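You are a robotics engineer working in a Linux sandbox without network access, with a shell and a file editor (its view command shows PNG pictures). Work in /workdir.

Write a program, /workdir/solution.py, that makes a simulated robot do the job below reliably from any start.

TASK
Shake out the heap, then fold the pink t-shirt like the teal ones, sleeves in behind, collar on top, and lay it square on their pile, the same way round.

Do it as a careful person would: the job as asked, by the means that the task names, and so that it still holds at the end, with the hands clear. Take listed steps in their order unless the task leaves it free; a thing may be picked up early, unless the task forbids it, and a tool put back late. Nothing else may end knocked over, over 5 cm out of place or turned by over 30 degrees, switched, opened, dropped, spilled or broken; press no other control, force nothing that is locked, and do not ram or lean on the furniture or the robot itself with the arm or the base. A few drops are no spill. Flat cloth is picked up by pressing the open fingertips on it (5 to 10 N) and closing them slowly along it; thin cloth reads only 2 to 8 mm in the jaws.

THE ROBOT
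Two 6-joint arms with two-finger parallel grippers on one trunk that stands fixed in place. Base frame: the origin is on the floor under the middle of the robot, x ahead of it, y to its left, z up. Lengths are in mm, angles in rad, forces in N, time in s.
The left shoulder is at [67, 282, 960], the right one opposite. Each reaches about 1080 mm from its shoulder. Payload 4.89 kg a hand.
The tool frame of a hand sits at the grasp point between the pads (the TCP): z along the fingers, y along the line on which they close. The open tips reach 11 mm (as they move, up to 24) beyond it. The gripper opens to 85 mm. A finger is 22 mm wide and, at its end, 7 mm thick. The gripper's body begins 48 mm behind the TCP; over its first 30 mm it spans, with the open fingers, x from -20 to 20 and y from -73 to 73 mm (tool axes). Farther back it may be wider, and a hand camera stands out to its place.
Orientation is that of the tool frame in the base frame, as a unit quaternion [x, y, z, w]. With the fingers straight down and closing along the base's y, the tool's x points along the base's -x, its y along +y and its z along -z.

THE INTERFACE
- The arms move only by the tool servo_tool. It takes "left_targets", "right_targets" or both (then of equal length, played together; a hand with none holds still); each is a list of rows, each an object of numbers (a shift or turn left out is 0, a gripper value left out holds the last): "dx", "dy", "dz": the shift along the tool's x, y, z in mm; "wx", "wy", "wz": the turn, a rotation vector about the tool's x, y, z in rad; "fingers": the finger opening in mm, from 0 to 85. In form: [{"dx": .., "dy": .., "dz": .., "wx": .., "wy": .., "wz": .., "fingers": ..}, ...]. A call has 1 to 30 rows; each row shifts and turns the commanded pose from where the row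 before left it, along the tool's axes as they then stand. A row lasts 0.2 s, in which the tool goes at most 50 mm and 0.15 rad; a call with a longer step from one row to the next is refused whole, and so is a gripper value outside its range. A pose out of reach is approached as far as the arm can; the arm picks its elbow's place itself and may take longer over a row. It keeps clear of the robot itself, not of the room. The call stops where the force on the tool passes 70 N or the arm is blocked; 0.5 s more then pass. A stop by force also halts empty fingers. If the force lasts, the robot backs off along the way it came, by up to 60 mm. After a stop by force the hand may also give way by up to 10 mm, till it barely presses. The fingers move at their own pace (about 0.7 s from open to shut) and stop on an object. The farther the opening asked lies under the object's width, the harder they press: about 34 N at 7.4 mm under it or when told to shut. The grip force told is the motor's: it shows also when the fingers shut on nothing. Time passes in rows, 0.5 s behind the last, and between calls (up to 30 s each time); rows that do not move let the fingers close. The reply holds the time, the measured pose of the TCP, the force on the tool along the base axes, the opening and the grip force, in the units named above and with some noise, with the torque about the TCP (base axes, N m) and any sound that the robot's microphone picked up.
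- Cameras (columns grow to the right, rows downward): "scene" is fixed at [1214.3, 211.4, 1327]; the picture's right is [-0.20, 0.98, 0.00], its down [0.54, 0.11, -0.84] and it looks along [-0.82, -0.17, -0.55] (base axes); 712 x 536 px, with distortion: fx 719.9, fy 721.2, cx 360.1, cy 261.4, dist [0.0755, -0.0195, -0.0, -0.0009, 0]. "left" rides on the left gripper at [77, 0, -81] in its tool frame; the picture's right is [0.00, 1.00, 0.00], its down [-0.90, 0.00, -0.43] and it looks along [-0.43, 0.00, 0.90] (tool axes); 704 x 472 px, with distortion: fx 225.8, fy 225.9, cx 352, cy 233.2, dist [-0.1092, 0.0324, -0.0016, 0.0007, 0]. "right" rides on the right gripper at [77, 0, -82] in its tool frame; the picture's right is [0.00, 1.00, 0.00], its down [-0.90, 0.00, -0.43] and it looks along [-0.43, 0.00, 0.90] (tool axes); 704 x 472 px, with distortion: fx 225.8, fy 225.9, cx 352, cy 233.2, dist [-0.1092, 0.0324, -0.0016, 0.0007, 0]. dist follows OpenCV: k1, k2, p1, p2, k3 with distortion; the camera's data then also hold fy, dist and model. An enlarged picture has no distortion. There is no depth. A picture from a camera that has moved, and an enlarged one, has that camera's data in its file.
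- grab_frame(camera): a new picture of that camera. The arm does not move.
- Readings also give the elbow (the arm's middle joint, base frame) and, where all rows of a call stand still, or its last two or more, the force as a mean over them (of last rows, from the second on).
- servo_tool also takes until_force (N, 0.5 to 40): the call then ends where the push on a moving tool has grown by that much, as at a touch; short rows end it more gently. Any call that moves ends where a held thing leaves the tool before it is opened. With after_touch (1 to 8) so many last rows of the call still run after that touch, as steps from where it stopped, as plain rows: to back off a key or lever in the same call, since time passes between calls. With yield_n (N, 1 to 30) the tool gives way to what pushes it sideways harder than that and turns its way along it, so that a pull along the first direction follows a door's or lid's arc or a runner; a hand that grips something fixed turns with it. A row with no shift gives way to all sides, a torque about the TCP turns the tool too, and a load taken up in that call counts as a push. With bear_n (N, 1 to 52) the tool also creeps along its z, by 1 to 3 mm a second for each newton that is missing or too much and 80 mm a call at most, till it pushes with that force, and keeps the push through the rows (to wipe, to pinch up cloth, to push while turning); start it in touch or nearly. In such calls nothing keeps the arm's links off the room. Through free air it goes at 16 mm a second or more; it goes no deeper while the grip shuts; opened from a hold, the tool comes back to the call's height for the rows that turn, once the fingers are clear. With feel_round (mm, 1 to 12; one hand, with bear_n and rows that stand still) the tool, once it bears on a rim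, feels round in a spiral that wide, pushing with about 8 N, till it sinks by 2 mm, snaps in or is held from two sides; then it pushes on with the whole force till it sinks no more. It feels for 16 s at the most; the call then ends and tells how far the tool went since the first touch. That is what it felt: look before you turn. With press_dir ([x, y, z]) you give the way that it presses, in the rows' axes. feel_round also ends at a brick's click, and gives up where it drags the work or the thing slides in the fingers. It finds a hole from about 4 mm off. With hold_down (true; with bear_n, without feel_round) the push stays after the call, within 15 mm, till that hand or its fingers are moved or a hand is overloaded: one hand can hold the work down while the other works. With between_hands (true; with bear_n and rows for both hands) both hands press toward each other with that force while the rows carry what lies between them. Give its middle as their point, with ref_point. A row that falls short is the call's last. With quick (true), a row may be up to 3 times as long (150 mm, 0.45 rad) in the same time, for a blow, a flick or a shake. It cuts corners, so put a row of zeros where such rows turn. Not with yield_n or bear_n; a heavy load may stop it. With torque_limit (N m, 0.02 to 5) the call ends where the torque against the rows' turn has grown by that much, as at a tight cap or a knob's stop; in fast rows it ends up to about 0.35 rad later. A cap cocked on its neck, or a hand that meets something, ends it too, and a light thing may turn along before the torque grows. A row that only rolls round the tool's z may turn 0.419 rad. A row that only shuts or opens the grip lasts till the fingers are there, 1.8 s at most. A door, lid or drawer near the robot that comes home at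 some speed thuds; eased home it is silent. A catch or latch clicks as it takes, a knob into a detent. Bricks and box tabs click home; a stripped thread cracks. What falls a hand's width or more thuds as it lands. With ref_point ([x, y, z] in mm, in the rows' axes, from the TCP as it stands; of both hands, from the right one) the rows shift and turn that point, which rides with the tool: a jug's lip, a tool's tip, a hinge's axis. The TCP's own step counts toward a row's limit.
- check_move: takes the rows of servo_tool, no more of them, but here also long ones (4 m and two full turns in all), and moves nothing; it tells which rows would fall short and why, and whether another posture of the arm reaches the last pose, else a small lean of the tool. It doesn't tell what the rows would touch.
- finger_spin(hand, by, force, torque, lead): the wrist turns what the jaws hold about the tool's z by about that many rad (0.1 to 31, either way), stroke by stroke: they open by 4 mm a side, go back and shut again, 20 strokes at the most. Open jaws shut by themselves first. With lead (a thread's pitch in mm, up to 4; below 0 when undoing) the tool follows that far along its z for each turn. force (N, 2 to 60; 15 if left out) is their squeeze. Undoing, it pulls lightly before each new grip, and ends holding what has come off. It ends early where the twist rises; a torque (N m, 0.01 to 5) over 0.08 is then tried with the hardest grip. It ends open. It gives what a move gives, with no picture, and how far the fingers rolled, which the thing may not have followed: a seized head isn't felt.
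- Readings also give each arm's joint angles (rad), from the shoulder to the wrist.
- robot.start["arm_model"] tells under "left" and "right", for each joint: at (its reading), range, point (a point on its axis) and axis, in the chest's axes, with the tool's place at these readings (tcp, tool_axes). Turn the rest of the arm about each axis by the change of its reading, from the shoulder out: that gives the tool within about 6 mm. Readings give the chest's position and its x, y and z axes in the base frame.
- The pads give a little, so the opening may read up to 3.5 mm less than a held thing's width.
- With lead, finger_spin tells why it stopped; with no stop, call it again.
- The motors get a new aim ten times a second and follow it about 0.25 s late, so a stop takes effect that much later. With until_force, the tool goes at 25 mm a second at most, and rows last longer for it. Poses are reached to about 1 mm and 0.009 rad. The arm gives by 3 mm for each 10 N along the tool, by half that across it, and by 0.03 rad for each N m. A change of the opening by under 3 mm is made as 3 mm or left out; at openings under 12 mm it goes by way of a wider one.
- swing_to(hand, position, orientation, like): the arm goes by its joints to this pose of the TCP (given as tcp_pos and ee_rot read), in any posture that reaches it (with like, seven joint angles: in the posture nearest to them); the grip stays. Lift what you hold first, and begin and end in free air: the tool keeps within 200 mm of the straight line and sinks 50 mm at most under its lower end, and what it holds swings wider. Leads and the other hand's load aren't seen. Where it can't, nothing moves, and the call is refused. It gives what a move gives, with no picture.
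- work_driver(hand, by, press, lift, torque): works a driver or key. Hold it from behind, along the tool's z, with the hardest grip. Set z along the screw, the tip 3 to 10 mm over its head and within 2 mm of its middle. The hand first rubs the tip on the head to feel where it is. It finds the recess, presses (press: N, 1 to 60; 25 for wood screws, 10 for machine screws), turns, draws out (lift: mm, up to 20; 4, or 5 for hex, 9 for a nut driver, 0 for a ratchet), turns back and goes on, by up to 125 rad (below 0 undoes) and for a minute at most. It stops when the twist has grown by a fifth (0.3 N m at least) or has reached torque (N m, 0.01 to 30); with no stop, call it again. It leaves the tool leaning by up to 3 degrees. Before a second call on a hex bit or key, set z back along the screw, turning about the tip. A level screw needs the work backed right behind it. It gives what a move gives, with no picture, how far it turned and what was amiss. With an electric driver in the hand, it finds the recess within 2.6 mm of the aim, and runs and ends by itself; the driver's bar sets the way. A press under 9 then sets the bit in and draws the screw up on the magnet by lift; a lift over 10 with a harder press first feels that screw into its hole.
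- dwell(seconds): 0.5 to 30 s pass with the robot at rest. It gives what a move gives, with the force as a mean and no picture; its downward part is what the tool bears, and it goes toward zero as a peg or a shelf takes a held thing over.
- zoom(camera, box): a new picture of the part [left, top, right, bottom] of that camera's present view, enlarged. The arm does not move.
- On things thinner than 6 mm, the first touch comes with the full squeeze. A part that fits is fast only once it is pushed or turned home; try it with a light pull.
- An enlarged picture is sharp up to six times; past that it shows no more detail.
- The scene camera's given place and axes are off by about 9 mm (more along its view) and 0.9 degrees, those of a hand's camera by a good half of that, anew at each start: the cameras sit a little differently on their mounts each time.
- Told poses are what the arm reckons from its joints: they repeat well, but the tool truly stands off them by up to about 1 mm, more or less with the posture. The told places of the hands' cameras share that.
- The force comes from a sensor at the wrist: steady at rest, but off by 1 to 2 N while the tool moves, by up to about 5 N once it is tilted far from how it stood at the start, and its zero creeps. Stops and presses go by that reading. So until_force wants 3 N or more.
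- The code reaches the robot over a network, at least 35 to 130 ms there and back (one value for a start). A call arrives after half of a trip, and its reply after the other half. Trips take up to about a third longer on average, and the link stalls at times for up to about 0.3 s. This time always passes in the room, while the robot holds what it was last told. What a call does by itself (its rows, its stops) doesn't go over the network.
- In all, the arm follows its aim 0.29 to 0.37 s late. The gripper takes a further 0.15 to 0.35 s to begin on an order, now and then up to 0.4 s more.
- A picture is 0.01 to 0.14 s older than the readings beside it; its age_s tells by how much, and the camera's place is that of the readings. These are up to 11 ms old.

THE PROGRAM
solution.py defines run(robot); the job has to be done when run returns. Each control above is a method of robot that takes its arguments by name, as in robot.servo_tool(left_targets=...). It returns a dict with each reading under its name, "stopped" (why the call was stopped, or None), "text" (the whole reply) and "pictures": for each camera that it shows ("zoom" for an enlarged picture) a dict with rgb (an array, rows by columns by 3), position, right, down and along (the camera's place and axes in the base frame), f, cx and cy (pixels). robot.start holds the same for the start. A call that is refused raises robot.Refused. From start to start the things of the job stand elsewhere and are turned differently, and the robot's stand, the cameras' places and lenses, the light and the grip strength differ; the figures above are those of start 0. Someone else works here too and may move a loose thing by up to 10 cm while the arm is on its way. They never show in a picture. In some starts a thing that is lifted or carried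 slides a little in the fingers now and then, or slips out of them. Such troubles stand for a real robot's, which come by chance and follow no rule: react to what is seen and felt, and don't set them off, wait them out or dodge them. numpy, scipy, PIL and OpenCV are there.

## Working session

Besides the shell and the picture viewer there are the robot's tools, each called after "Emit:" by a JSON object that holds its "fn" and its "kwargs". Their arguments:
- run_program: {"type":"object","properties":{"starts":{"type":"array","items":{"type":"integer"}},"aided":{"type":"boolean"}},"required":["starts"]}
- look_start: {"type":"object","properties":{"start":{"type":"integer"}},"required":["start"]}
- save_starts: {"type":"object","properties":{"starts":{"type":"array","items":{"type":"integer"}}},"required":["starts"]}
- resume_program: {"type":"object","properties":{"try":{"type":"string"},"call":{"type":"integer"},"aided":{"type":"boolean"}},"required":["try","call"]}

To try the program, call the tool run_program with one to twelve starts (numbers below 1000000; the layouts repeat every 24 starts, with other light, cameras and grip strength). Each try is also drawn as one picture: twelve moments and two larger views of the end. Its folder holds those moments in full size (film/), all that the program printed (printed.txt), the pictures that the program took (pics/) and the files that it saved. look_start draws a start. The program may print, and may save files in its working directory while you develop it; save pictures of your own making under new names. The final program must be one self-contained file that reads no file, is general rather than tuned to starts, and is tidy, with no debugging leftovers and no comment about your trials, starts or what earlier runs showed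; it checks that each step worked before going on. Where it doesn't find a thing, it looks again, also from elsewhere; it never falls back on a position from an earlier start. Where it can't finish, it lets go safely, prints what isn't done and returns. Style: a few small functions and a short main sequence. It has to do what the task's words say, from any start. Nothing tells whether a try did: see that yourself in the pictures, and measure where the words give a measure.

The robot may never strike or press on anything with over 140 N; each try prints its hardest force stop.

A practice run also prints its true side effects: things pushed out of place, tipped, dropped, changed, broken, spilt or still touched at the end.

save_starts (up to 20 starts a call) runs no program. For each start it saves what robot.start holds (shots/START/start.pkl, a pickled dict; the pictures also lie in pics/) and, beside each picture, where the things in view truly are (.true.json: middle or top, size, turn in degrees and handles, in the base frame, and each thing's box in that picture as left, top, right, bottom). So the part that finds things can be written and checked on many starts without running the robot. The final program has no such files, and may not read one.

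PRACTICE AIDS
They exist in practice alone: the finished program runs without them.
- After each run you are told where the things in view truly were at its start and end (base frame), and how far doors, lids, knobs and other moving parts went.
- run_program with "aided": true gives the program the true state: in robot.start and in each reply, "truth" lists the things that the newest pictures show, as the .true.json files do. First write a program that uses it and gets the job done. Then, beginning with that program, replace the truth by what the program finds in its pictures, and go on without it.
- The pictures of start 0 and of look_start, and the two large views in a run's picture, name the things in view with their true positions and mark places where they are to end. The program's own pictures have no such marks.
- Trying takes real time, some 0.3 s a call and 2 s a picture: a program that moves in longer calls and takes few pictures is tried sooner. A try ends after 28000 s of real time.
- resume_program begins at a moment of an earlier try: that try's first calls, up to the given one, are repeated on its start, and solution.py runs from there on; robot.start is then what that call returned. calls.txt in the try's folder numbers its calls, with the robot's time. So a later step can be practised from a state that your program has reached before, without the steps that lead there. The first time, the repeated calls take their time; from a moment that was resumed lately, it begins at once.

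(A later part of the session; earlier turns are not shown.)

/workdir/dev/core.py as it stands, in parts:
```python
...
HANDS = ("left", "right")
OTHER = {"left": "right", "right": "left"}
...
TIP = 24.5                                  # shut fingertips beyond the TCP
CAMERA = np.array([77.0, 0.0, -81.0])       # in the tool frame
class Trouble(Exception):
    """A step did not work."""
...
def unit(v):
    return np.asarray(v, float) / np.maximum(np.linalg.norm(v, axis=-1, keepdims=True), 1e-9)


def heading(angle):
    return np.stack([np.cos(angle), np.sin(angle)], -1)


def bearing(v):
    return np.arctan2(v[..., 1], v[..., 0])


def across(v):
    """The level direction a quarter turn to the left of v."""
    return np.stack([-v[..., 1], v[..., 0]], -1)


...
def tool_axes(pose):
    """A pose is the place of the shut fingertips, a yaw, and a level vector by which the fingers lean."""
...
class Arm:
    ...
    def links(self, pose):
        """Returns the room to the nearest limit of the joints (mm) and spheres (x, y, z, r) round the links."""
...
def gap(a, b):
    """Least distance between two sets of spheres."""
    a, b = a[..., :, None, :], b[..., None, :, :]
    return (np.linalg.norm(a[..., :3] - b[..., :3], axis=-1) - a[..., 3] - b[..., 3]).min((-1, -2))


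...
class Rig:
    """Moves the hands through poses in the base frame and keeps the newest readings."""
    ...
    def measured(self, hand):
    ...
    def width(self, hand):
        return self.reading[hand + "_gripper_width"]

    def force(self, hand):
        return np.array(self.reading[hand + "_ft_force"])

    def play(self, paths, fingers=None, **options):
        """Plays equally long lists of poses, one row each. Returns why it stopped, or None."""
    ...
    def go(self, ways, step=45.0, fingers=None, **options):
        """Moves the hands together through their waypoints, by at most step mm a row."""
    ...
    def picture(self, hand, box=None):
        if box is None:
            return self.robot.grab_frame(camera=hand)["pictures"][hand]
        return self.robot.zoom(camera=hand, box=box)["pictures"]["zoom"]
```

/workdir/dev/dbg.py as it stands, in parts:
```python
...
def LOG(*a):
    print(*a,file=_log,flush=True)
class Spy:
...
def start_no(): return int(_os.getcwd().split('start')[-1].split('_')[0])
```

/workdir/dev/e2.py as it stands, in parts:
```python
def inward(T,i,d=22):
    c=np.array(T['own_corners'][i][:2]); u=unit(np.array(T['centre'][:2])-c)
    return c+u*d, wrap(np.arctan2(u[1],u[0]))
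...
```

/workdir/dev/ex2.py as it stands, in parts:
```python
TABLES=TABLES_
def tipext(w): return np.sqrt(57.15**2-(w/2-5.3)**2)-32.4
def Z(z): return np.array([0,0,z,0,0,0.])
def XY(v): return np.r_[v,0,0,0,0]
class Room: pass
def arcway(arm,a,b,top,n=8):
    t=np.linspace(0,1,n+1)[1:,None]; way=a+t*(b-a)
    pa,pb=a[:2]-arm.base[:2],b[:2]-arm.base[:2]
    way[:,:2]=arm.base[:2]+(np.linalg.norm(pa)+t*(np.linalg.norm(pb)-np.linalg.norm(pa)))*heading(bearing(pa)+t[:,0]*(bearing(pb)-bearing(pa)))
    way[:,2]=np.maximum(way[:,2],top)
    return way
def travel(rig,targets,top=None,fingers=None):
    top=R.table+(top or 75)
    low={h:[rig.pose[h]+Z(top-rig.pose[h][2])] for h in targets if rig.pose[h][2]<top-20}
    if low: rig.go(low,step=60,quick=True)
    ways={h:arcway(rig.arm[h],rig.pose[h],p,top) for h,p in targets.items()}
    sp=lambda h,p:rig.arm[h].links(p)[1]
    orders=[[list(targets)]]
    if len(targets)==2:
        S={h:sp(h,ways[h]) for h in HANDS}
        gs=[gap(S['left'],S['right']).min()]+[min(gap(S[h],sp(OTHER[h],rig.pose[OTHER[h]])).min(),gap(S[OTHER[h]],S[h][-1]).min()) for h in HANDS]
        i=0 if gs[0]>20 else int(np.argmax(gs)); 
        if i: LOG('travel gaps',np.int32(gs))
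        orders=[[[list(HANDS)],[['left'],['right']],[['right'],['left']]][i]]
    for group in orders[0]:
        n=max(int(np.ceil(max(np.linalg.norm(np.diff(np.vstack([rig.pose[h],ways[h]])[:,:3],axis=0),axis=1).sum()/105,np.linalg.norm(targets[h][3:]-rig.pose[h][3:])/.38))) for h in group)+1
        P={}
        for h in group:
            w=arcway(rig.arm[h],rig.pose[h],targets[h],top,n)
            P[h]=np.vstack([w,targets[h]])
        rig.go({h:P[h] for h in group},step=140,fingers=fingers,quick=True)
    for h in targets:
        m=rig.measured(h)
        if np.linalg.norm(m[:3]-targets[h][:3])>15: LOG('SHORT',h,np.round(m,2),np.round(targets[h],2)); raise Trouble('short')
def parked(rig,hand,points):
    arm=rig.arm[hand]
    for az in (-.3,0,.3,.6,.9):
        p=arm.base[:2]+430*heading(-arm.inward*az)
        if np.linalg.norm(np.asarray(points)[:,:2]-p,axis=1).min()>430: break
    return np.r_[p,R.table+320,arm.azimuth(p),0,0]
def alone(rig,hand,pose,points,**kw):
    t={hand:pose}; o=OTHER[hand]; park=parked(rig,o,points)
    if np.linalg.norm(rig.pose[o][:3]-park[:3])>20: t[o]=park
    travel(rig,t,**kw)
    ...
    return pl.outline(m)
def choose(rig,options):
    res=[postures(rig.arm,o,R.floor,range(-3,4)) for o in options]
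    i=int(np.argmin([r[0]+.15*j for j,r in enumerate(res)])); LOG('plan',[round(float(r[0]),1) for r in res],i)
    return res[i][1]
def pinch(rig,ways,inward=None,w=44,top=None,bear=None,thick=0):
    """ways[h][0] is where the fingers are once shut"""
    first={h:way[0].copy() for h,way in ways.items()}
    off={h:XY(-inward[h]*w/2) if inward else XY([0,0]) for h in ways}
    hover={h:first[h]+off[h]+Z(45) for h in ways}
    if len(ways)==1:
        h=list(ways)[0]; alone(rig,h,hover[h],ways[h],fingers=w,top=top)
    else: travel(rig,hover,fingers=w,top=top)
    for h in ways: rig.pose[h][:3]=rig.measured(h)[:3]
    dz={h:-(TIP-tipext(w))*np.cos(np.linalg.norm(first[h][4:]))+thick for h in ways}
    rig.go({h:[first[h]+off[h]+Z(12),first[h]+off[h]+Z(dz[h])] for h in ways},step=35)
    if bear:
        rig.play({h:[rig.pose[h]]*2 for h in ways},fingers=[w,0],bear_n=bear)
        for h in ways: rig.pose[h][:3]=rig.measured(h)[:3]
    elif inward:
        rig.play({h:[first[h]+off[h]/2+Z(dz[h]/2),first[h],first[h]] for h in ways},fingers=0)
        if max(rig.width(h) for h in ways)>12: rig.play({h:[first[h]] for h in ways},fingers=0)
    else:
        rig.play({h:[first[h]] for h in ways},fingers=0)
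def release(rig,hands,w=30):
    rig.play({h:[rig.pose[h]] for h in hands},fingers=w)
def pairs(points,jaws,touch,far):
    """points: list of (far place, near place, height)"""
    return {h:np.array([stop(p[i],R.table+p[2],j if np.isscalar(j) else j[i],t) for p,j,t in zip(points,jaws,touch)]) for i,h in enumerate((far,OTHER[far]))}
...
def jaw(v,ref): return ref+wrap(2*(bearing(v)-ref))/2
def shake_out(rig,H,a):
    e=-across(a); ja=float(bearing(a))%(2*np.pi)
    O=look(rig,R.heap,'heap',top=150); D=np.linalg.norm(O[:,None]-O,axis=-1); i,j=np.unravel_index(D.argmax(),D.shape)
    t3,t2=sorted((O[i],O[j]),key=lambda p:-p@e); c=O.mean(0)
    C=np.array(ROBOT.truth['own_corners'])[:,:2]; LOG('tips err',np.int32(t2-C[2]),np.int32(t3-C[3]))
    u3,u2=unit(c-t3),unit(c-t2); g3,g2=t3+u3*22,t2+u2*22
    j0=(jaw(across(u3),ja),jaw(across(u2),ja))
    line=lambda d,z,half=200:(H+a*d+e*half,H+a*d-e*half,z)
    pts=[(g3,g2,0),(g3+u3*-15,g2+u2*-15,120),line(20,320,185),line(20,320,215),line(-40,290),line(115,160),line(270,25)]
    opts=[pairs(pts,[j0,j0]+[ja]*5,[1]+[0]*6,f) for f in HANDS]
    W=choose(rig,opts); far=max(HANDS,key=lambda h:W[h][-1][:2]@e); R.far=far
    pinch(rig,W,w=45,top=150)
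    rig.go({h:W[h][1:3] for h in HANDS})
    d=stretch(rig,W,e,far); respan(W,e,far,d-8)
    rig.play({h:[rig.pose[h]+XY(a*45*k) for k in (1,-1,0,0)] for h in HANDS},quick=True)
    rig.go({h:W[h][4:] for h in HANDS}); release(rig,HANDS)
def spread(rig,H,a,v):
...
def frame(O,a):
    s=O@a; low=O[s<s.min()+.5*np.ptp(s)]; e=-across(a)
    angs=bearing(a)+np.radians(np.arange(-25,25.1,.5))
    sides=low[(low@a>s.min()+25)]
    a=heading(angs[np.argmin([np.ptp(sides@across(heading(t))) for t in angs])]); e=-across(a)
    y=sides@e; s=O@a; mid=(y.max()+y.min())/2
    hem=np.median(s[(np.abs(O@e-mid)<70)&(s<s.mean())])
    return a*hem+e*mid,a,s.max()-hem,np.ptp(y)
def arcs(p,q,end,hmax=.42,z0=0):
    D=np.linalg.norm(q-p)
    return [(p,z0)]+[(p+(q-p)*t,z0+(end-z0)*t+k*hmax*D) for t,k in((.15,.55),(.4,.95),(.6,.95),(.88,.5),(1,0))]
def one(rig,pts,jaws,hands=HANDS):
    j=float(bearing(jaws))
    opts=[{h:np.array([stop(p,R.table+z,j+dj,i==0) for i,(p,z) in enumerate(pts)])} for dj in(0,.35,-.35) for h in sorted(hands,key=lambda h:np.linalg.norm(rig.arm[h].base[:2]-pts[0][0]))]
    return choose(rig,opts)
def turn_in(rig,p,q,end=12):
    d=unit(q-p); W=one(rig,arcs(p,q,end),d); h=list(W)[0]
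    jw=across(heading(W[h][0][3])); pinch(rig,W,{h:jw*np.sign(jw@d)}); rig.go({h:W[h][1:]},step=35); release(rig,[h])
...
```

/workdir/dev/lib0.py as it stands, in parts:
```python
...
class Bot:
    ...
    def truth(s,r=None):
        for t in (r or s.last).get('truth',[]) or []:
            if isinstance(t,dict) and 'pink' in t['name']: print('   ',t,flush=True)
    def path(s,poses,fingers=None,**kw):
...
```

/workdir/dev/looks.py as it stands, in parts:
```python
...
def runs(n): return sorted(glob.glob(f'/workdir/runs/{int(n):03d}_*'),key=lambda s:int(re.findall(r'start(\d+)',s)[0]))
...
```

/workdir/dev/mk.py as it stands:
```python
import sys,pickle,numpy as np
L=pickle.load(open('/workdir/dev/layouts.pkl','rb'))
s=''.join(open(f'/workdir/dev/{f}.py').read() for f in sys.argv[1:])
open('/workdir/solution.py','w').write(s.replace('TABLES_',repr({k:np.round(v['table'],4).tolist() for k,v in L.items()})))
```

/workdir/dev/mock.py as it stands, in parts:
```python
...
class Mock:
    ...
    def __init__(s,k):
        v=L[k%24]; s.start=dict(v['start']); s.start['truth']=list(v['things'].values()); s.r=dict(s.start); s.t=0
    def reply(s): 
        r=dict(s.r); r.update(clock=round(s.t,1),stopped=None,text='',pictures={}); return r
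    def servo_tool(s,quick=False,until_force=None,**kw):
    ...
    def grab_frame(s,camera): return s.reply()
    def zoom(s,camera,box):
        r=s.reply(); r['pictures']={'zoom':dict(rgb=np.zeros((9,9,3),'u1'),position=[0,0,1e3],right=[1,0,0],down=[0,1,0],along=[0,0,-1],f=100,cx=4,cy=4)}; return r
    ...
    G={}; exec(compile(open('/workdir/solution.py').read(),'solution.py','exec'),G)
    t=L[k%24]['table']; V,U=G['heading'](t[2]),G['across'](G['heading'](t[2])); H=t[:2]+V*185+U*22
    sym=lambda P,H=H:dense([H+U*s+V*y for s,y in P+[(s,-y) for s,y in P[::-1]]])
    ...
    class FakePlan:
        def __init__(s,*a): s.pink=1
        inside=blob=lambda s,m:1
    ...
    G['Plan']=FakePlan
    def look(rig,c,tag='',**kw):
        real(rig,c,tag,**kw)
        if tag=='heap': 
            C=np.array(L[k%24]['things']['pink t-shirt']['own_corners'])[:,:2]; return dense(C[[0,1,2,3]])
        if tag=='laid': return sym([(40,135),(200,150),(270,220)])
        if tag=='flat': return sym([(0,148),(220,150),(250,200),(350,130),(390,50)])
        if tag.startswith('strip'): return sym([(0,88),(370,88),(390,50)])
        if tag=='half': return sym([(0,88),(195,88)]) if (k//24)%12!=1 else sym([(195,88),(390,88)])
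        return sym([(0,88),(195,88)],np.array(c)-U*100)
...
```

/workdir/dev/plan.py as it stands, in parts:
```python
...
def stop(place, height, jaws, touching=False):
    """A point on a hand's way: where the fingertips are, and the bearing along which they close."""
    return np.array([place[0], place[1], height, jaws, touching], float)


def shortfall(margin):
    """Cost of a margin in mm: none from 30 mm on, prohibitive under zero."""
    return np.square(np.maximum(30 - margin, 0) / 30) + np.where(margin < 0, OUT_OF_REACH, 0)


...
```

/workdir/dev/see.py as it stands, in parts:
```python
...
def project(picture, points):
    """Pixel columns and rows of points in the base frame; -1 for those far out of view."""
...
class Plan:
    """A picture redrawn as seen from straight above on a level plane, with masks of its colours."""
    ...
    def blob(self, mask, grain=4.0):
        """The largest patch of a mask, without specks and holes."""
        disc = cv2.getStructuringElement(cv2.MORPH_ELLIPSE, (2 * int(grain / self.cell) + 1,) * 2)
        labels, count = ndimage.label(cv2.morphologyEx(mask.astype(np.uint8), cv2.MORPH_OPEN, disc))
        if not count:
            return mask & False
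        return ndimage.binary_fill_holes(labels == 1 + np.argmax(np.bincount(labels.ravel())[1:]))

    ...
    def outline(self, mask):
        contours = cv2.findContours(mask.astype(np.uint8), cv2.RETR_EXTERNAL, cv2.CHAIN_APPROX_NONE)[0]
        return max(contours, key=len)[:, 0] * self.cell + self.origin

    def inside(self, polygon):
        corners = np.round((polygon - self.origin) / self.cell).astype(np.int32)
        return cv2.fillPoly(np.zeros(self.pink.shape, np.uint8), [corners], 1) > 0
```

View /tmp/m.png

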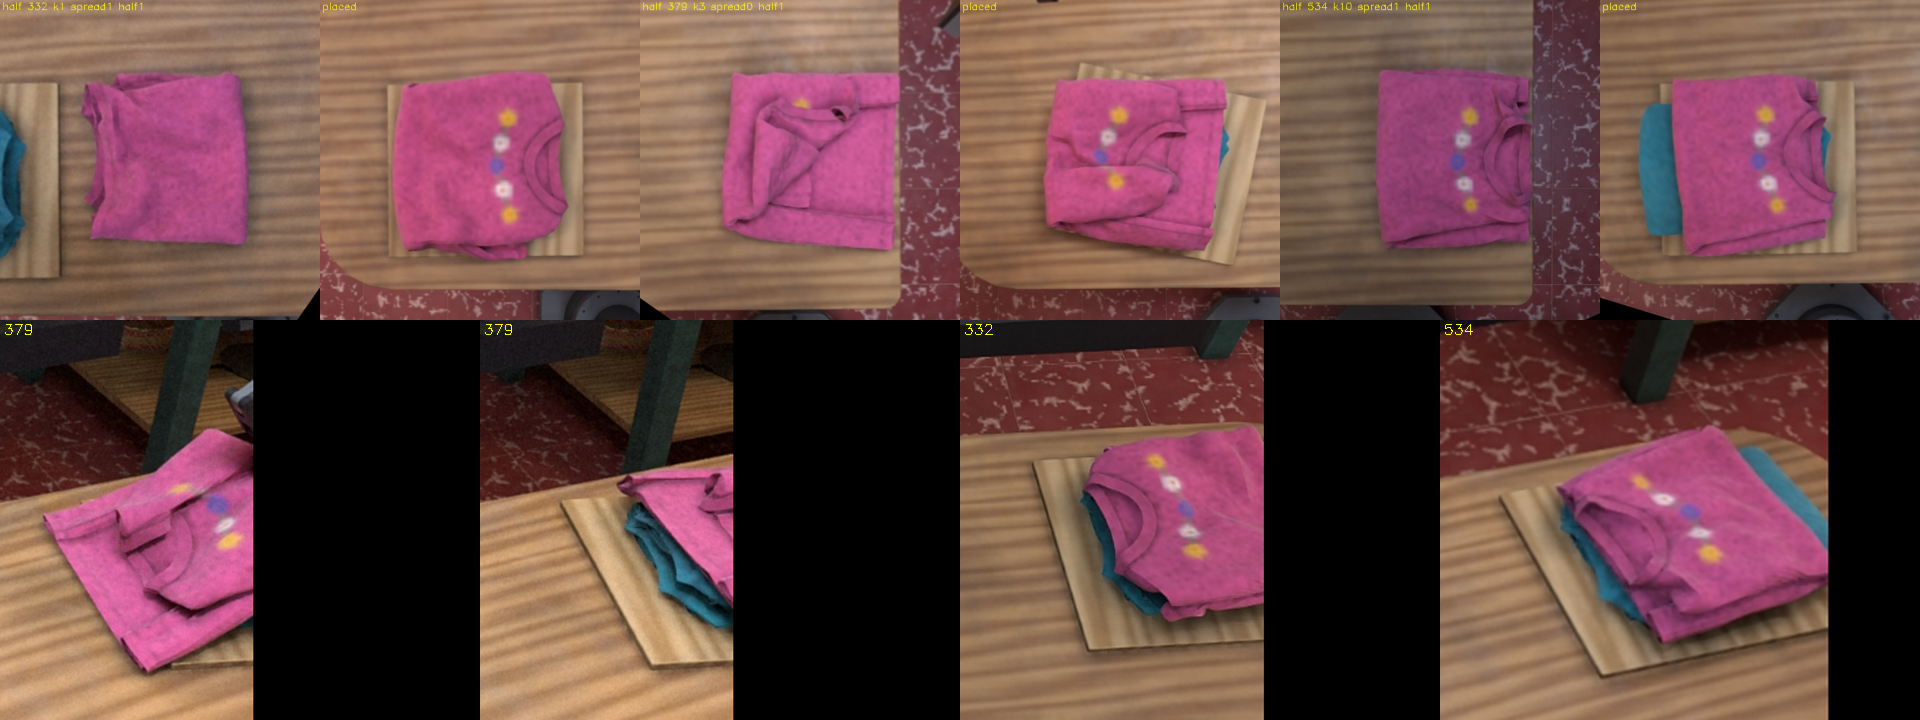

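```bash
cd /workdir && cat > dev/pinches.py <<'EOF'
import sys,re; sys.path.insert(0,'/workdir/dev')
from looks import *
for d in runs(sys.argv[1]):
    L=[l for l in open(d+'/log.txt') if not l.startswith('     T')]; out=[]; prev={}
    for l in L:
        if l.startswith('LOOK'): out.append('|'+l.split()[1][:2]+'|')
        for h,p,F,w,g in re.findall(r'([lr]):\[(.*?)\] F\[(.*?)\] w([\d.]+) g([\d.]+)',l):
            w=float(w); z=float(p.split(',')[2]); f=float(F.split(',')[2])
            if h in prev and prev[h][0]>20 and w<20: out.append(f"{h}{prev[h][1]:.0f}>{f:.0f}:{w:.1f}"+('!!' if w<1 else ''))
            prev[h]=(w,f,z)
        if 'left the tool' in l: out.append('LEFT')
    print(d.split('start')[1],' '.join(out))
EOF
python3 dev/pinches.py 8
```

```text
294 |he| l9>10:4.3 r10>10:4.1 |la| l4>4:3.2 r6>6:2.3 |fl| r12>10:1.7 r3>0:0.0!! r9>13:1.7 r8>4:0.0!! |st| r8>9:0.0!! r10>14:2.3 |st| l29>10:0.0!! r9>7:0.0!! |pl|
332 |he| l3>6:3.2 r6>7:3.9 |la| l6>4:2.8 r6>8:1.6 |fl| l7>7:2.1 r0>-0:0.0!! l8>16:2.3 r1>1:0.0!! |st| r9>8:1.6 r8>10:3.2 |st| l13>14:3.7 r16>19:2.8 |ha| l24>26:2.3 r10>15:5.3 |pl|
342 |he| l8>9:3.1 r3>3:3.8 |la| l7>7:2.4 r3>4:2.8 |fl| r5>5:3.1 r6>3:2.1 l8>10:0.7!! r4>3:0.0!! |st| r7>6:2.4 |st| l12>12:2.1 r-0>-1:0.0!! |ha| l7>7:2.8 |pl|
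379 |he| l5>4:3.9 r8>8:3.9 |la| l3>3:2.1 r4>4:2.3 |fl| l6>7:3.6 r-0>0:0.0!! l8>9:2.1 r1>-0:0.0!! |st| l21>23:2.1 r2>3:0.0!! |ha| l9>12:3.1 |pl|
390 |he| l9>8:4.3 r6>6:3.6 |la| l6>6:2.4 r8>7:1.6 |fl| r6>4:2.4 r0>-0:0.0!! l9>10:3.6 r7>8:0.0!! |st| r8>9:3.1 r8>10:3.1 |st| l13>13:2.4 r10>13:1.6 |ha| l7>7:7.6 |pl|
425 |he| l1>2:2.9 r7>7:4.0 |la| l6>5:2.4 r6>8:2.0 |fl| r10>10:2.4 r2>4:0.0!! l8>9:1.5 r7>8:1.1 |st| r6>5:0.0!! r9>9:3.5 |st| l0>-0:0.0!! r19>23:0.0!! LEFT |ha| l2>8:7.9 |pl|
438 |he| l6>8:2.0 r9>8:3.7 |la| l10>12:1.4 r8>6:0.0!! |fl| r14>14:9.2 r1>-0:0.0!! l1>0:0.0!! r-0>0:0.0!! |st| r10>11:0.7!! |st| l19>18:7.1 r11>12:4.4 |ha| l8>9:18.0 |pl|
475 |he| l5>5:5.7 r8>7:3.6 |la| l3>2:2.9 r5>6:2.3 |fl| l7>6:2.3 r4>3:0.0!! l7>9:0.0!! r6>5:2.1 |st| r4>6:2.3 l7>10:0.0!! |st| l14>1:0.0!! r15>3:0.0!! LEFT LEFT |ha| l1>0:0.0!! |pl|
486 |he| l9>11:4.4 r7>6:3.6 |la| l5>4:2.1 r5>4:3.2 |fl| r4>4:2.1 r0>0:0.0!! l7>7:2.5 r6>7:1.5 |st| r8>8:1.5 |st| l10>11:2.5 r10>9:0.0!! |ha| l10>14:2.9 |ne| l15>19:3.6 |co| l20>17:7.6 |co| l7>9:2.1 |pl|
524 |he| l6>6:3.5 r7>6:5.5 |la| l6>6:2.0 r5>6:2.0 |fl| l10>9:0.0!! r4>4:2.0 l10>13:3.3 r0>-0:0.0!! |st| l11>11:2.4 r6>6:3.3 |st| l26>31:0.0!! r3>4:0.0!! LEFT |ha| l22>0:7.3 |ne| l18>22:4.0 |co| l25>-1:0.0!! |co| l2>1:0.0!! |pl|
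534 |he| l7>9:4.1 r4>4:3.6 |la| l6>6:2.0 r5>4:3.2 |fl| r5>3:1.5 r0>0:0.0!! l6>9:0.0!! LEFT r6>9:2.4 |st| r8>7:1.5 r8>8:2.7 |st| l8>8:3.2 r9>9:3.6 |ha| l13>18:6.0 r13>17:4.8 |pl|
569 |he| l5>4:3.0 r8>9:4.6 |la| l5>5:2.7 r4>5:3.0 |fl| r7>9:3.0 r5>6:0.8!! l7>8:1.9 r6>6:1.9 |st| l8>7:4.6 |ha| l5>7:8.0 |pl|
```

```bash
cd /workdir && python3 - <<'EOF'
s=open('dev/ex2.py').read()
a=s.index('def look('); b=s.index('def choose(')
s=s[:a]+'''def shot(rig,hand,c,z):
    p=dict(rig.picture(hand,[150,0,550,290])); p['position']=p['position']-tool_axes(rig.pose[hand])@R.delta.get(hand,np.zeros(3))
    return Plan(p,c,z+2)
def calibrate(rig,hand,c,z,colour):
    arm=rig.arm[hand]; off=c-arm.base[:2]; az=float(bearing(off)); cam=arm.base[:2]+unit(off)*np.clip(np.linalg.norm(off),430,680); seen=[]
    for yaw in(az+1.3,az-1.3):
        alone(rig,hand,np.r_[cam+heading(yaw)*77,R.table+355,yaw,0,0],[c,cam],top=150,fingers=85)
        pl=shot(rig,hand,c,z); m=pl.blob(getattr(pl,colour)&pl.inside(R.poly)); seen.append((pl.places[m].mean(0),tool_axes(rig.pose[hand])[:2,:2]))
    (c1,A1),(c2,A2)=seen; R.delta[hand]=np.r_[np.linalg.solve(A1-A2,c1-c2),0]; LOG('delta',hand,np.round(R.delta[hand],1),np.round(c1-A1@R.delta[hand][:2]-c,1))
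def look(rig,c,tag='',z=None,hands=HANDS,h=460,top=None):
    z=z or R.table; best=None
    for hand in hands:
        if hand not in R.delta: continue
        arm=rig.arm[hand]; yaw=float(bearing(np.array(c)-arm.base[:2]))
        for tilt in (0,.12,.24,.36,-.12):
            p=np.r_[0,0,0,yaw,heading(yaw)*tilt]; ax=tool_axes(p)
            cam=np.r_[c-heading(yaw)*h*np.sin(tilt+.11),z+h*np.cos(tilt)]
            p[:3]=cam-ax@(CAMERA-[0,0,TIP])
            cost=shortfall(arm.links(p)[0])+abs(tilt)*3+np.linalg.norm(p[:2]-rig.pose[hand][:2])/1500
            if best is None or cost<best[0]: best=cost,hand,p
    _,hand,p=best
    alone(rig,hand,p,[c,p[:2]],top=top,fingers=60)
    LOG('LOOK',tag,ROBOT.n+1,'at',int(c[0]),int(c[1]),int(z),'%.3f'%R.turn)
    pl=shot(rig,hand,c,z)
    m=pl.blob(pl.pink&pl.inside(R.poly))
    return pl.outline(m)
'''+s[b:]
a=s.index('def pinch('); b=s.index('def release(')
s=s[:a]+'''def pinch(rig,ways,inward=None,w=44,top=None,thick=0,retry=None):
    """ways[h][0] is where the fingers are once shut"""
    first={h:way[0].copy() for h,way in ways.items()}
    off={h:XY(-inward[h]*w/2) if inward else XY([0,0]) for h in ways}
    hover={h:first[h]+off[h]+Z(45) for h in ways}
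    if len(ways)==1:
        h=list(ways)[0]; alone(rig,h,hover[h],ways[h],fingers=w,top=top)
    else: travel(rig,hover,fingers=w,top=top)
    todo=list(ways)
    for attempt in range(3):
        if attempt:
            rig.go({h:[first[h]+Z(10),first[h]+off[h]+Z(30)] for h in todo},fingers=w)
        rig.go({h:[first[h]+off[h]+Z(14)]*2 for h in todo},step=35)
        for h in todo: rig.pose[h][:3]=rig.measured(h)[:3]
        f0={h:rig.force(h)[2] for h in todo}
        dz={h:-(TIP-tipext(w))*np.cos(np.linalg.norm(first[h][4:])) for h in todo}; ex={h:thick-1 for h in todo}
        rig.go({h:[first[h]+off[h]+Z(dz[h]+ex[h])] for h in todo},step=35)
        f={h:rig.force(h)[2]-f0[h] for h in todo}
        if min(f.values())<5:
            for h in todo: ex[h]-=max(8-f[h],0)*.35
            rig.go({h:[first[h]+off[h]+Z(dz[h]+ex[h])] for h in todo},step=35)
        if inward:
            rig.play({h:[first[h]+off[h]/2+Z(dz[h]/2+ex[h]),first[h]+Z(ex[h]),first[h]+Z(ex[h])] for h in todo},fingers=0)
            if max(rig.width(h) for h in todo)>10: rig.play({h:[rig.pose[h]] for h in todo},fingers=0)
        else:
            rig.play({h:[first[h]+Z(ex[h])] for h in todo},fingers=0)
        todo=[h for h in todo if rig.width(h)<1]
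        if not todo: return
        for h in todo: first[h]+=XY((retry or inward)[h]*12)
    LOG('MISSED')
'''+s[b:]
s=s.replace("pinch(rig,W,w=45,top=150)","pinch(rig,W,w=45,top=150,retry={far:u3,OTHER[far]:u2})").replace("t3+u3*22,t2+u2*22","t3+u3*32,t2+u2*30")
a=s.index('def turn_in(')
s=s[:a]+'''def on_table(p,d,w=44):
    while cv2.pointPolygonTest(np.float32(R.edge),tuple(map(float,p-d*(w+7))),True)<6: p=p+d*3
    return p
def turn_in(rig,p,q,end=12):
    d=unit(q-p); p2=on_table(p,d); q=q-(p2-p); p=p2; W=one(rig,arcs(p,q,end),d); h=list(W)[0]
    jw=across(heading(W[h][0][3])); pinch(rig,W,{h:jw*np.sign(jw@d)}); rig.go({h:W[h][1:]},step=35); release(rig,[h])
def sides(rig,H,a,v,hw=86):
    O=look(rig,H+a*200,'flat'); H,a,L,Wd=frame(O,a); e=-across(a); LOG('frame',H,a,L,Wd)
    s,y=(O-H)@a,(O-H)@e; cuffs=[];hems=[]
    for g in(1,-1):
        k=np.argmax(g*y-1e3*(s<.5*L)); out=(g*y>g*y[k]-12)&(s>.5*L); sc=(s[out].min()+s[out].max())/2; yc=g*y[k]-24
        cuffs.append((H+a*sc+e*g*yc,H+a*(sc+(.1*2*(yc-hw) if v==0 else 0))+e*g*(2*hw-yc)))
        yc=(g*y)[(s>25)&(s<50)].max()-20
        hems.append((H+a*35+e*g*yc,H+a*35+e*g*(2*hw-yc-4)))
    if v==0:
        for p,q in cuffs: turn_in(rig,p,q)
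    elif v==1:
        for p,q in hems+cuffs: turn_in(rig,p,q)
    else:
        for (p,q),(p2,q2) in zip(cuffs,hems):
            d=unit(q-p); sh=on_table(p,d)-p; p,q=p+sh,q-sh
            pts=[(A[0],B[0],A[1],B[1]) for A,B in zip(arcs(p,q,12),arcs(p2,q2,12))]; j=float(bearing(d))%(2*np.pi)
            W=choose(rig,[{h:np.array([stop(x[i],R.table+x[2+i],j,n==0) for n,x in enumerate(pts)]) for i,h in enumerate(HANDS)}])
            pinch(rig,W,{h:d for h in HANDS}); rig.go({h:W[h][1:] for h in HANDS},step=35); release(rig,HANDS)
    O=look(rig,H+a*200,'strip'); s,y=(O-H)@a,(O-H)@e; n=0
    LOG('widths',[(int(y[np.abs(s-t)<8].max()),int(y[np.abs(s-t)<8].min())) for t in range(20,380,55) if (np.abs(s-t)<8).any()])
    for g in(1,-1):
        k=np.argmax(g*y)
        if g*y[k]>hw+20:
            out=(g*y>g*y[k]-6)&(np.abs(s-s[k])<50); sc=max(s[out].mean(),30); yc=g*y[k]-20; n+=1
            turn_in(rig,H+a*sc+e*g*yc,H+a*sc+e*g*min(2*hw-yc,hw-25),18)
    if n: O=look(rig,H+a*200,'strip2')
    return O,a
'''
open('dev/ex2.py','w').write(s)
EOF
cat > dev/e6.py <<'EOF'
def setup(robot):
    global ROBOT,R
    ROBOT=robot=Spy(robot); rig=Rig(robot); R=Room(); t=np.array(TABLES[start_no()%24]); V,U=heading(t[2]),across(heading(t[2]))
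    R.table=740; R.turn=t[2]; R.poly=np.array([t[:2]+V*v+U*u for v,u in((-40,-40),(900,-40),(900,820),(-40,820))]); R.delta={}
    R.edge=np.array([t[:2]+V*v+U*u for v,u in((0,0),(900,0),(900,800),(0,800))])
    T=robot.start['truth']; teal=max([x for x in T if 'teal' in x['name']],key=lambda x:x['centre'][2])
    R.pile=np.array(teal['centre'][:2]); R.pa=heading(np.radians(teal['yaw']-90)); R.heap=np.array(robot.truth['centre'][:2])
    R.floor=lambda p:740+50*(np.linalg.norm(p-R.pile,axis=-1)<160)
    calibrate(rig,'left',R.pile,788,'teal'); calibrate(rig,'right',R.heap,745,'pink')
    return robot,rig,t[:2]+V*210+U*16,U
def two(rig,pts,jaws,inward,w=44,step=40,thick=0):
    j=jaws if isinstance(jaws,list) else [jaws]*len(pts)
    W=choose(rig,[pairs(pts,j,[1]+[0]*(len(pts)-1),f) for f in HANDS]); e=unit(pts[0][0]-pts[0][1]); far=max(HANDS,key=lambda h:W[h][0][:2]@e)
    pinch(rig,W,{far:inward[0],OTHER[far]:inward[1]},w=w,thick=thick); rig.go({h:W[h][1:] for h in HANDS},step=step); release(rig,HANDS,24)
def snap(rig,c):
    p=ROBOT.start['pictures']['scene']; u,v=project(p,np.array([c])); r=p['f']*230/np.linalg.norm(p['position']-c); H,W=p['rgb'].shape[:2]
    u=np.clip(u[0],r,W-r); v=np.clip(v[0],r*.75,H-r*.75)
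    try: ROBOT.zoom(camera='scene',box=[int(u-r),int(v-r*.75),int(u+r),int(v+r*.75)]); LOG('SNAP',ROBOT.n)
    except ROBOT.Refused as e: LOG('refused',e)
def teal():
    LOG('teal',[(np.int32(t['centre']).tolist(),t['yaw']) for t in ROBOT.grab_frame(camera='left')['truth'] if 'teal' in t['name'] or 'board' in t['name']])
def run(robot):
    robot,rig,H,a=setup(robot); k=(start_no()//24)%12
    sv=k%3; hv=(k//2)%2 if k<8 else 2; tv=(0,1,2,3,3,2,1,0,4,5,6,5)[k]; LOG('variant',f'k{k} side{sv} half{hv} tr{tv}')
    shake_out(rig,H,a); spread(rig,H,a,0); O,a=sides(rig,H,a,sv)
    H,a,L,Wd=frame(O,a); e=-across(a); LOG('frame',H,a,L,Wd); ja=float(bearing(a))%(2*np.pi)
    pa=R.pa; pe=-across(pa); PC=R.pile; jp=jaw(pa,ja); G=PC+pa*98
    at=lambda c,z,y,e=e:(c+e*y,c-e*y,z)
    if hv<2:
        y,ds,w=((62,34,44),(68,48,54))[hv]
        two(rig,[at(p,z,y) for p,z in arcs(H+a*(L-ds),H+a*(ds-4),24)],ja,(-a,-a),w)
        O=look(rig,H+a*110,'half'); b=a
    else:
        p=on_table(H+a*19,a); ds=(p-H)@a
        two(rig,[at(p,z,62) for p,z in arcs(p,H+a*(L-ds-14),24)],ja,(a,a))
        O=look(rig,H+a*300,'half'); b=-a
    s,yy=(O-H)@b,(O-H)@e; s1=np.median(s[(np.abs(yy)<50)&(s>s.mean())]); near_=s>s1-40; ym=(yy[near_].max()+yy[near_].min())/2
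    F=H+b*s1+e*ym; f=F-b*24; end=(G-pa*20,64)
    pts={0:[(F,25),(G-pa*300,40),(G-pa*225,120),(G-pa*150,120),end],
         1:[(F,25),(G-pa*300,60),(G-pa*240,165),(G-pa*120,165),end],
         2:[(F,25),(G-pa*300,90),(G-pa*250,200),(G-pa*100,200),(G-pa*45,130),end],
         3:[(F,25),(F+a*60,150),(F+a*80,275),(G-pa*190,275),(G-pa*170,235),(G-pa*90,150),end],
         4:[(f+a*50,130),(f+a*150,200),(G-pa*230,275),(G-pa*190,275),(G-pa*170,235),(G-pa*90,150),end],
         5:[(f+a*50,130),(f+a*170,185),(f+a*270,170),(G-pa*110,165),end],
         6:[(f-a*30,110),(f,215),(f+a*100,275),(G-pa*190,275),(G-pa*170,235),(G-pa*90,150),end]}[tv]
    pts=[(f,0)]+pts; js=[ja]*2+[jp]*(len(pts)-2); h='left'
    W=choose(rig,[{h:np.array([stop(p,R.table+z,j,i==0) for i,((p,z),j) in enumerate(zip(pts,js))])}])
    pinch(rig,W,{h:-b},w=54,thick=2); rig.go({h:W[h][1:5]},step=35); snap(rig,np.r_[G-pa*180,880]); rig.go({h:W[h][5:]},step=30); release(rig,[h])
    look(rig,PC,'placed',z=795,hands=['left'],h=420); teal(); snap(rig,np.r_[PC,800])
EOF
python3 dev/mk.py core plan see dbg ex2 e6
python3 - <<'EOF'
s=open('/workdir/dev/mock.py').read()
s=s.replace("def __init__(s,*a): s.pink=1","def __init__(s,*a): s.pink=s.teal=1; s.places=np.zeros((2,3,2))").replace("s.start['truth']=","s.start['pictures']={'scene':dict(rgb=np.zeros((500,700,3),'u1'),position=np.array([0,0,3e3]),right=[1,0,0],down=[0,1,0],along=[0,0,-1],f=100,cx=4,cy=4)}; s.start['truth']=").replace("r.update(clock","r.update(truth=[],clock")
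s=s.replace("if (k//24)%12!=1 else","if (k//24)%12<8 else").replace("V*185+U*22","V*210+U*16")
open('/workdir/dev/mock.py','w').write(s)
EOF
python3 dev/mock.py $(i=0; for l in 6 20 19 4 16 13 6 20 19 6 20 5; do echo $((576+24*i+l)); i=$((i+1)); done)
```

```text
582 6 ok sim 104 cpu 1.2 [1.5, 0.6, 0.0, 0.0, 1.4, 0.0] []
620 20 ok sim 122 cpu 1.6 [0.6, 0.2, 0.0, 0.0, 0.0, 0.0, 1.6, 0.0] []
643 19 ok sim 104 cpu 1.1 [1.9, 0.9, 0.0, 0.0, 1.2, 0.0] ['travel gaps [-29 -45 -19]']
652 4 ok sim 103 cpu 1.3 [3.6, 1.3, 0.0, 0.0, 1.4, 0.0] []
688 16 ok sim 126 cpu 1.4 [1.8, 1.0, 0.0, 0.0, 0.0, 0.0, 1.3, 0.0] ['travel gaps [  7 -45  19]']
709 13 ok sim 104 cpu 1.2 [4.7, 3.0, 0.4, 0.0, 3.5, 0.0] []
726 6 ok sim 104 cpu 1.5 [1.5, 0.6, 0.0, 0.0, 1.2, 0.0] []
764 20 ok sim 124 cpu 1.7 [0.6, 0.2, 0.0, 0.0, 0.0, 0.0, 1.0, 0.0] ['travel gaps [ -9   4 -17]', 'travel gaps [ 8 23  3]']
787 19 ok sim 106 cpu 1.5 [1.9, 0.9, 0.0, 0.0, 1.5, 0.0] ['travel gaps [-29 -45 -19]']
798 6 ok sim 103 cpu 1.2 [1.5, 0.6, 0.0, 0.0, 1.2, 0.0] []
836 20 ok sim 123 cpu 1.3 [0.6, 0.2, 0.0, 0.0, 0.0, 0.0, 1.2, 0.0] []
845 5 ok sim 101 cpu 1.4 [4.5, 2.6, 0.2, 0.0, 2.2, 0.0] []
```

```bash
cd /workdir && python3 - <<'EOF'
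s=open('dev/ex2.py').read()
a=s.index('def travel('); b=s.index('def parked(')
s=s[:a]+'''def travel(rig,targets,top=None,fingers=None):
    top=R.table+(top or 75)
    low={h:[rig.pose[h]+Z(top-rig.pose[h][2])] for h in targets if rig.pose[h][2]<top-20}
    if low: rig.go(low,step=60,quick=True)
    def clear(legs):
        at=dict(rig.pose); g=[]
        for leg in legs:
            g.append(gap(*[rig.arm[h].links(arcway(rig.arm[h],at[h],leg.get(h,at[h]),top))[1] for h in HANDS]).min()); at.update(leg)
        return min(g)
    orders=[[targets]]
    if len(targets)==2:
        orders+=[[{h:targets[h]},{OTHER[h]:targets[OTHER[h]]}] for h in HANDS]
        orders+=[[{h:parked(rig,h,[targets[OTHER[h]],rig.pose[OTHER[h]]])},{OTHER[h]:targets[OTHER[h]]},{h:targets[h]}] for h in HANDS]
    gs=[min(clear(o),15) for o in orders]; i=int(np.argmax(gs))
    if i or gs[0]<15: LOG('travel gaps',np.int32(gs))
    for leg in orders[i]:
        n=max(int(np.ceil(max(np.linalg.norm(np.diff(np.vstack([rig.pose[h],arcway(rig.arm[h],rig.pose[h],p,top)])[:,:3],axis=0),axis=1).sum()/105,np.linalg.norm(p[3:]-rig.pose[h][3:])/.38))) for h,p in leg.items())+1
        rig.go({h:np.vstack([arcway(rig.arm[h],rig.pose[h],p,top,n),p]) for h,p in leg.items()},step=140,fingers=fingers,quick=True)
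    for h in targets:
        m=rig.measured(h)
        if np.linalg.norm(m[:3]-targets[h][:3])>15: LOG('SHORT',h,np.round(m,2),np.round(targets[h],2)); raise Trouble('short')
'''+s[b:]
open('dev/ex2.py','w').write(s)
EOF
python3 dev/mk.py core plan see dbg ex2 e6; python3 dev/mock.py $(i=0; for l in 6 20 19 4 16 13 6 20 19 6 20 5; do echo $((576+24*i+l)); i=$((i+1)); done)
```

```text
582 6 ok sim 109 cpu 2.0 [1.5, 0.6, 0.0, 0.0, 1.4, 0.0] ['travel gaps [-19 -19 -19 -19 -19]']
620 20 ok sim 122 cpu 1.9 [0.6, 0.2, 0.0, 0.0, 0.0, 0.0, 1.6, 0.0] []
643 19 ok sim 107 cpu 1.6 [1.9, 0.9, 0.0, 0.0, 1.2, 0.0] ['travel gaps [-29 -45 -19 -19   6]']
652 4 ok sim 103 cpu 1.5 [3.6, 1.3, 0.0, 0.0, 1.4, 0.0] []
688 16 ok sim 126 cpu 1.6 [1.8, 1.0, 0.0, 0.0, 0.0, 0.0, 1.3, 0.0] ['travel gaps [  7 -45  15  15  15]']
709 13 ok sim 108 cpu 1.4 [4.7, 3.0, 0.4, 0.0, 3.5, 0.0] ['travel gaps [-41 -45 -77  -3  -8]']
726 6 ok sim 109 cpu 1.7 [1.5, 0.6, 0.0, 0.0, 1.2, 0.0] ['travel gaps [-19 -19 -19 -19 -19]']
764 20 ok sim 127 cpu 1.6 [0.6, 0.2, 0.0, 0.0, 0.0, 0.0, 1.0, 0.0] ['travel gaps [ -9   4 -17  15   4]', 'travel gaps [ 8 15  3 15  3]']
787 19 ok sim 109 cpu 1.6 [1.9, 0.9, 0.0, 0.0, 1.5, 0.0] ['travel gaps [-29 -45 -19 -19   6]']
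798 6 ok sim 108 cpu 1.1 [1.5, 0.6, 0.0, 0.0, 1.2, 0.0] ['travel gaps [-19 -19 -19 -19 -19]']
836 20 ok sim 123 cpu 1.6 [0.6, 0.2, 0.0, 0.0, 0.0, 0.0, 1.2, 0.0] []
845 5 ok sim 101 cpu 1.4 [4.5, 2.6, 0.2, 0.0, 2.2, 0.0] []
```

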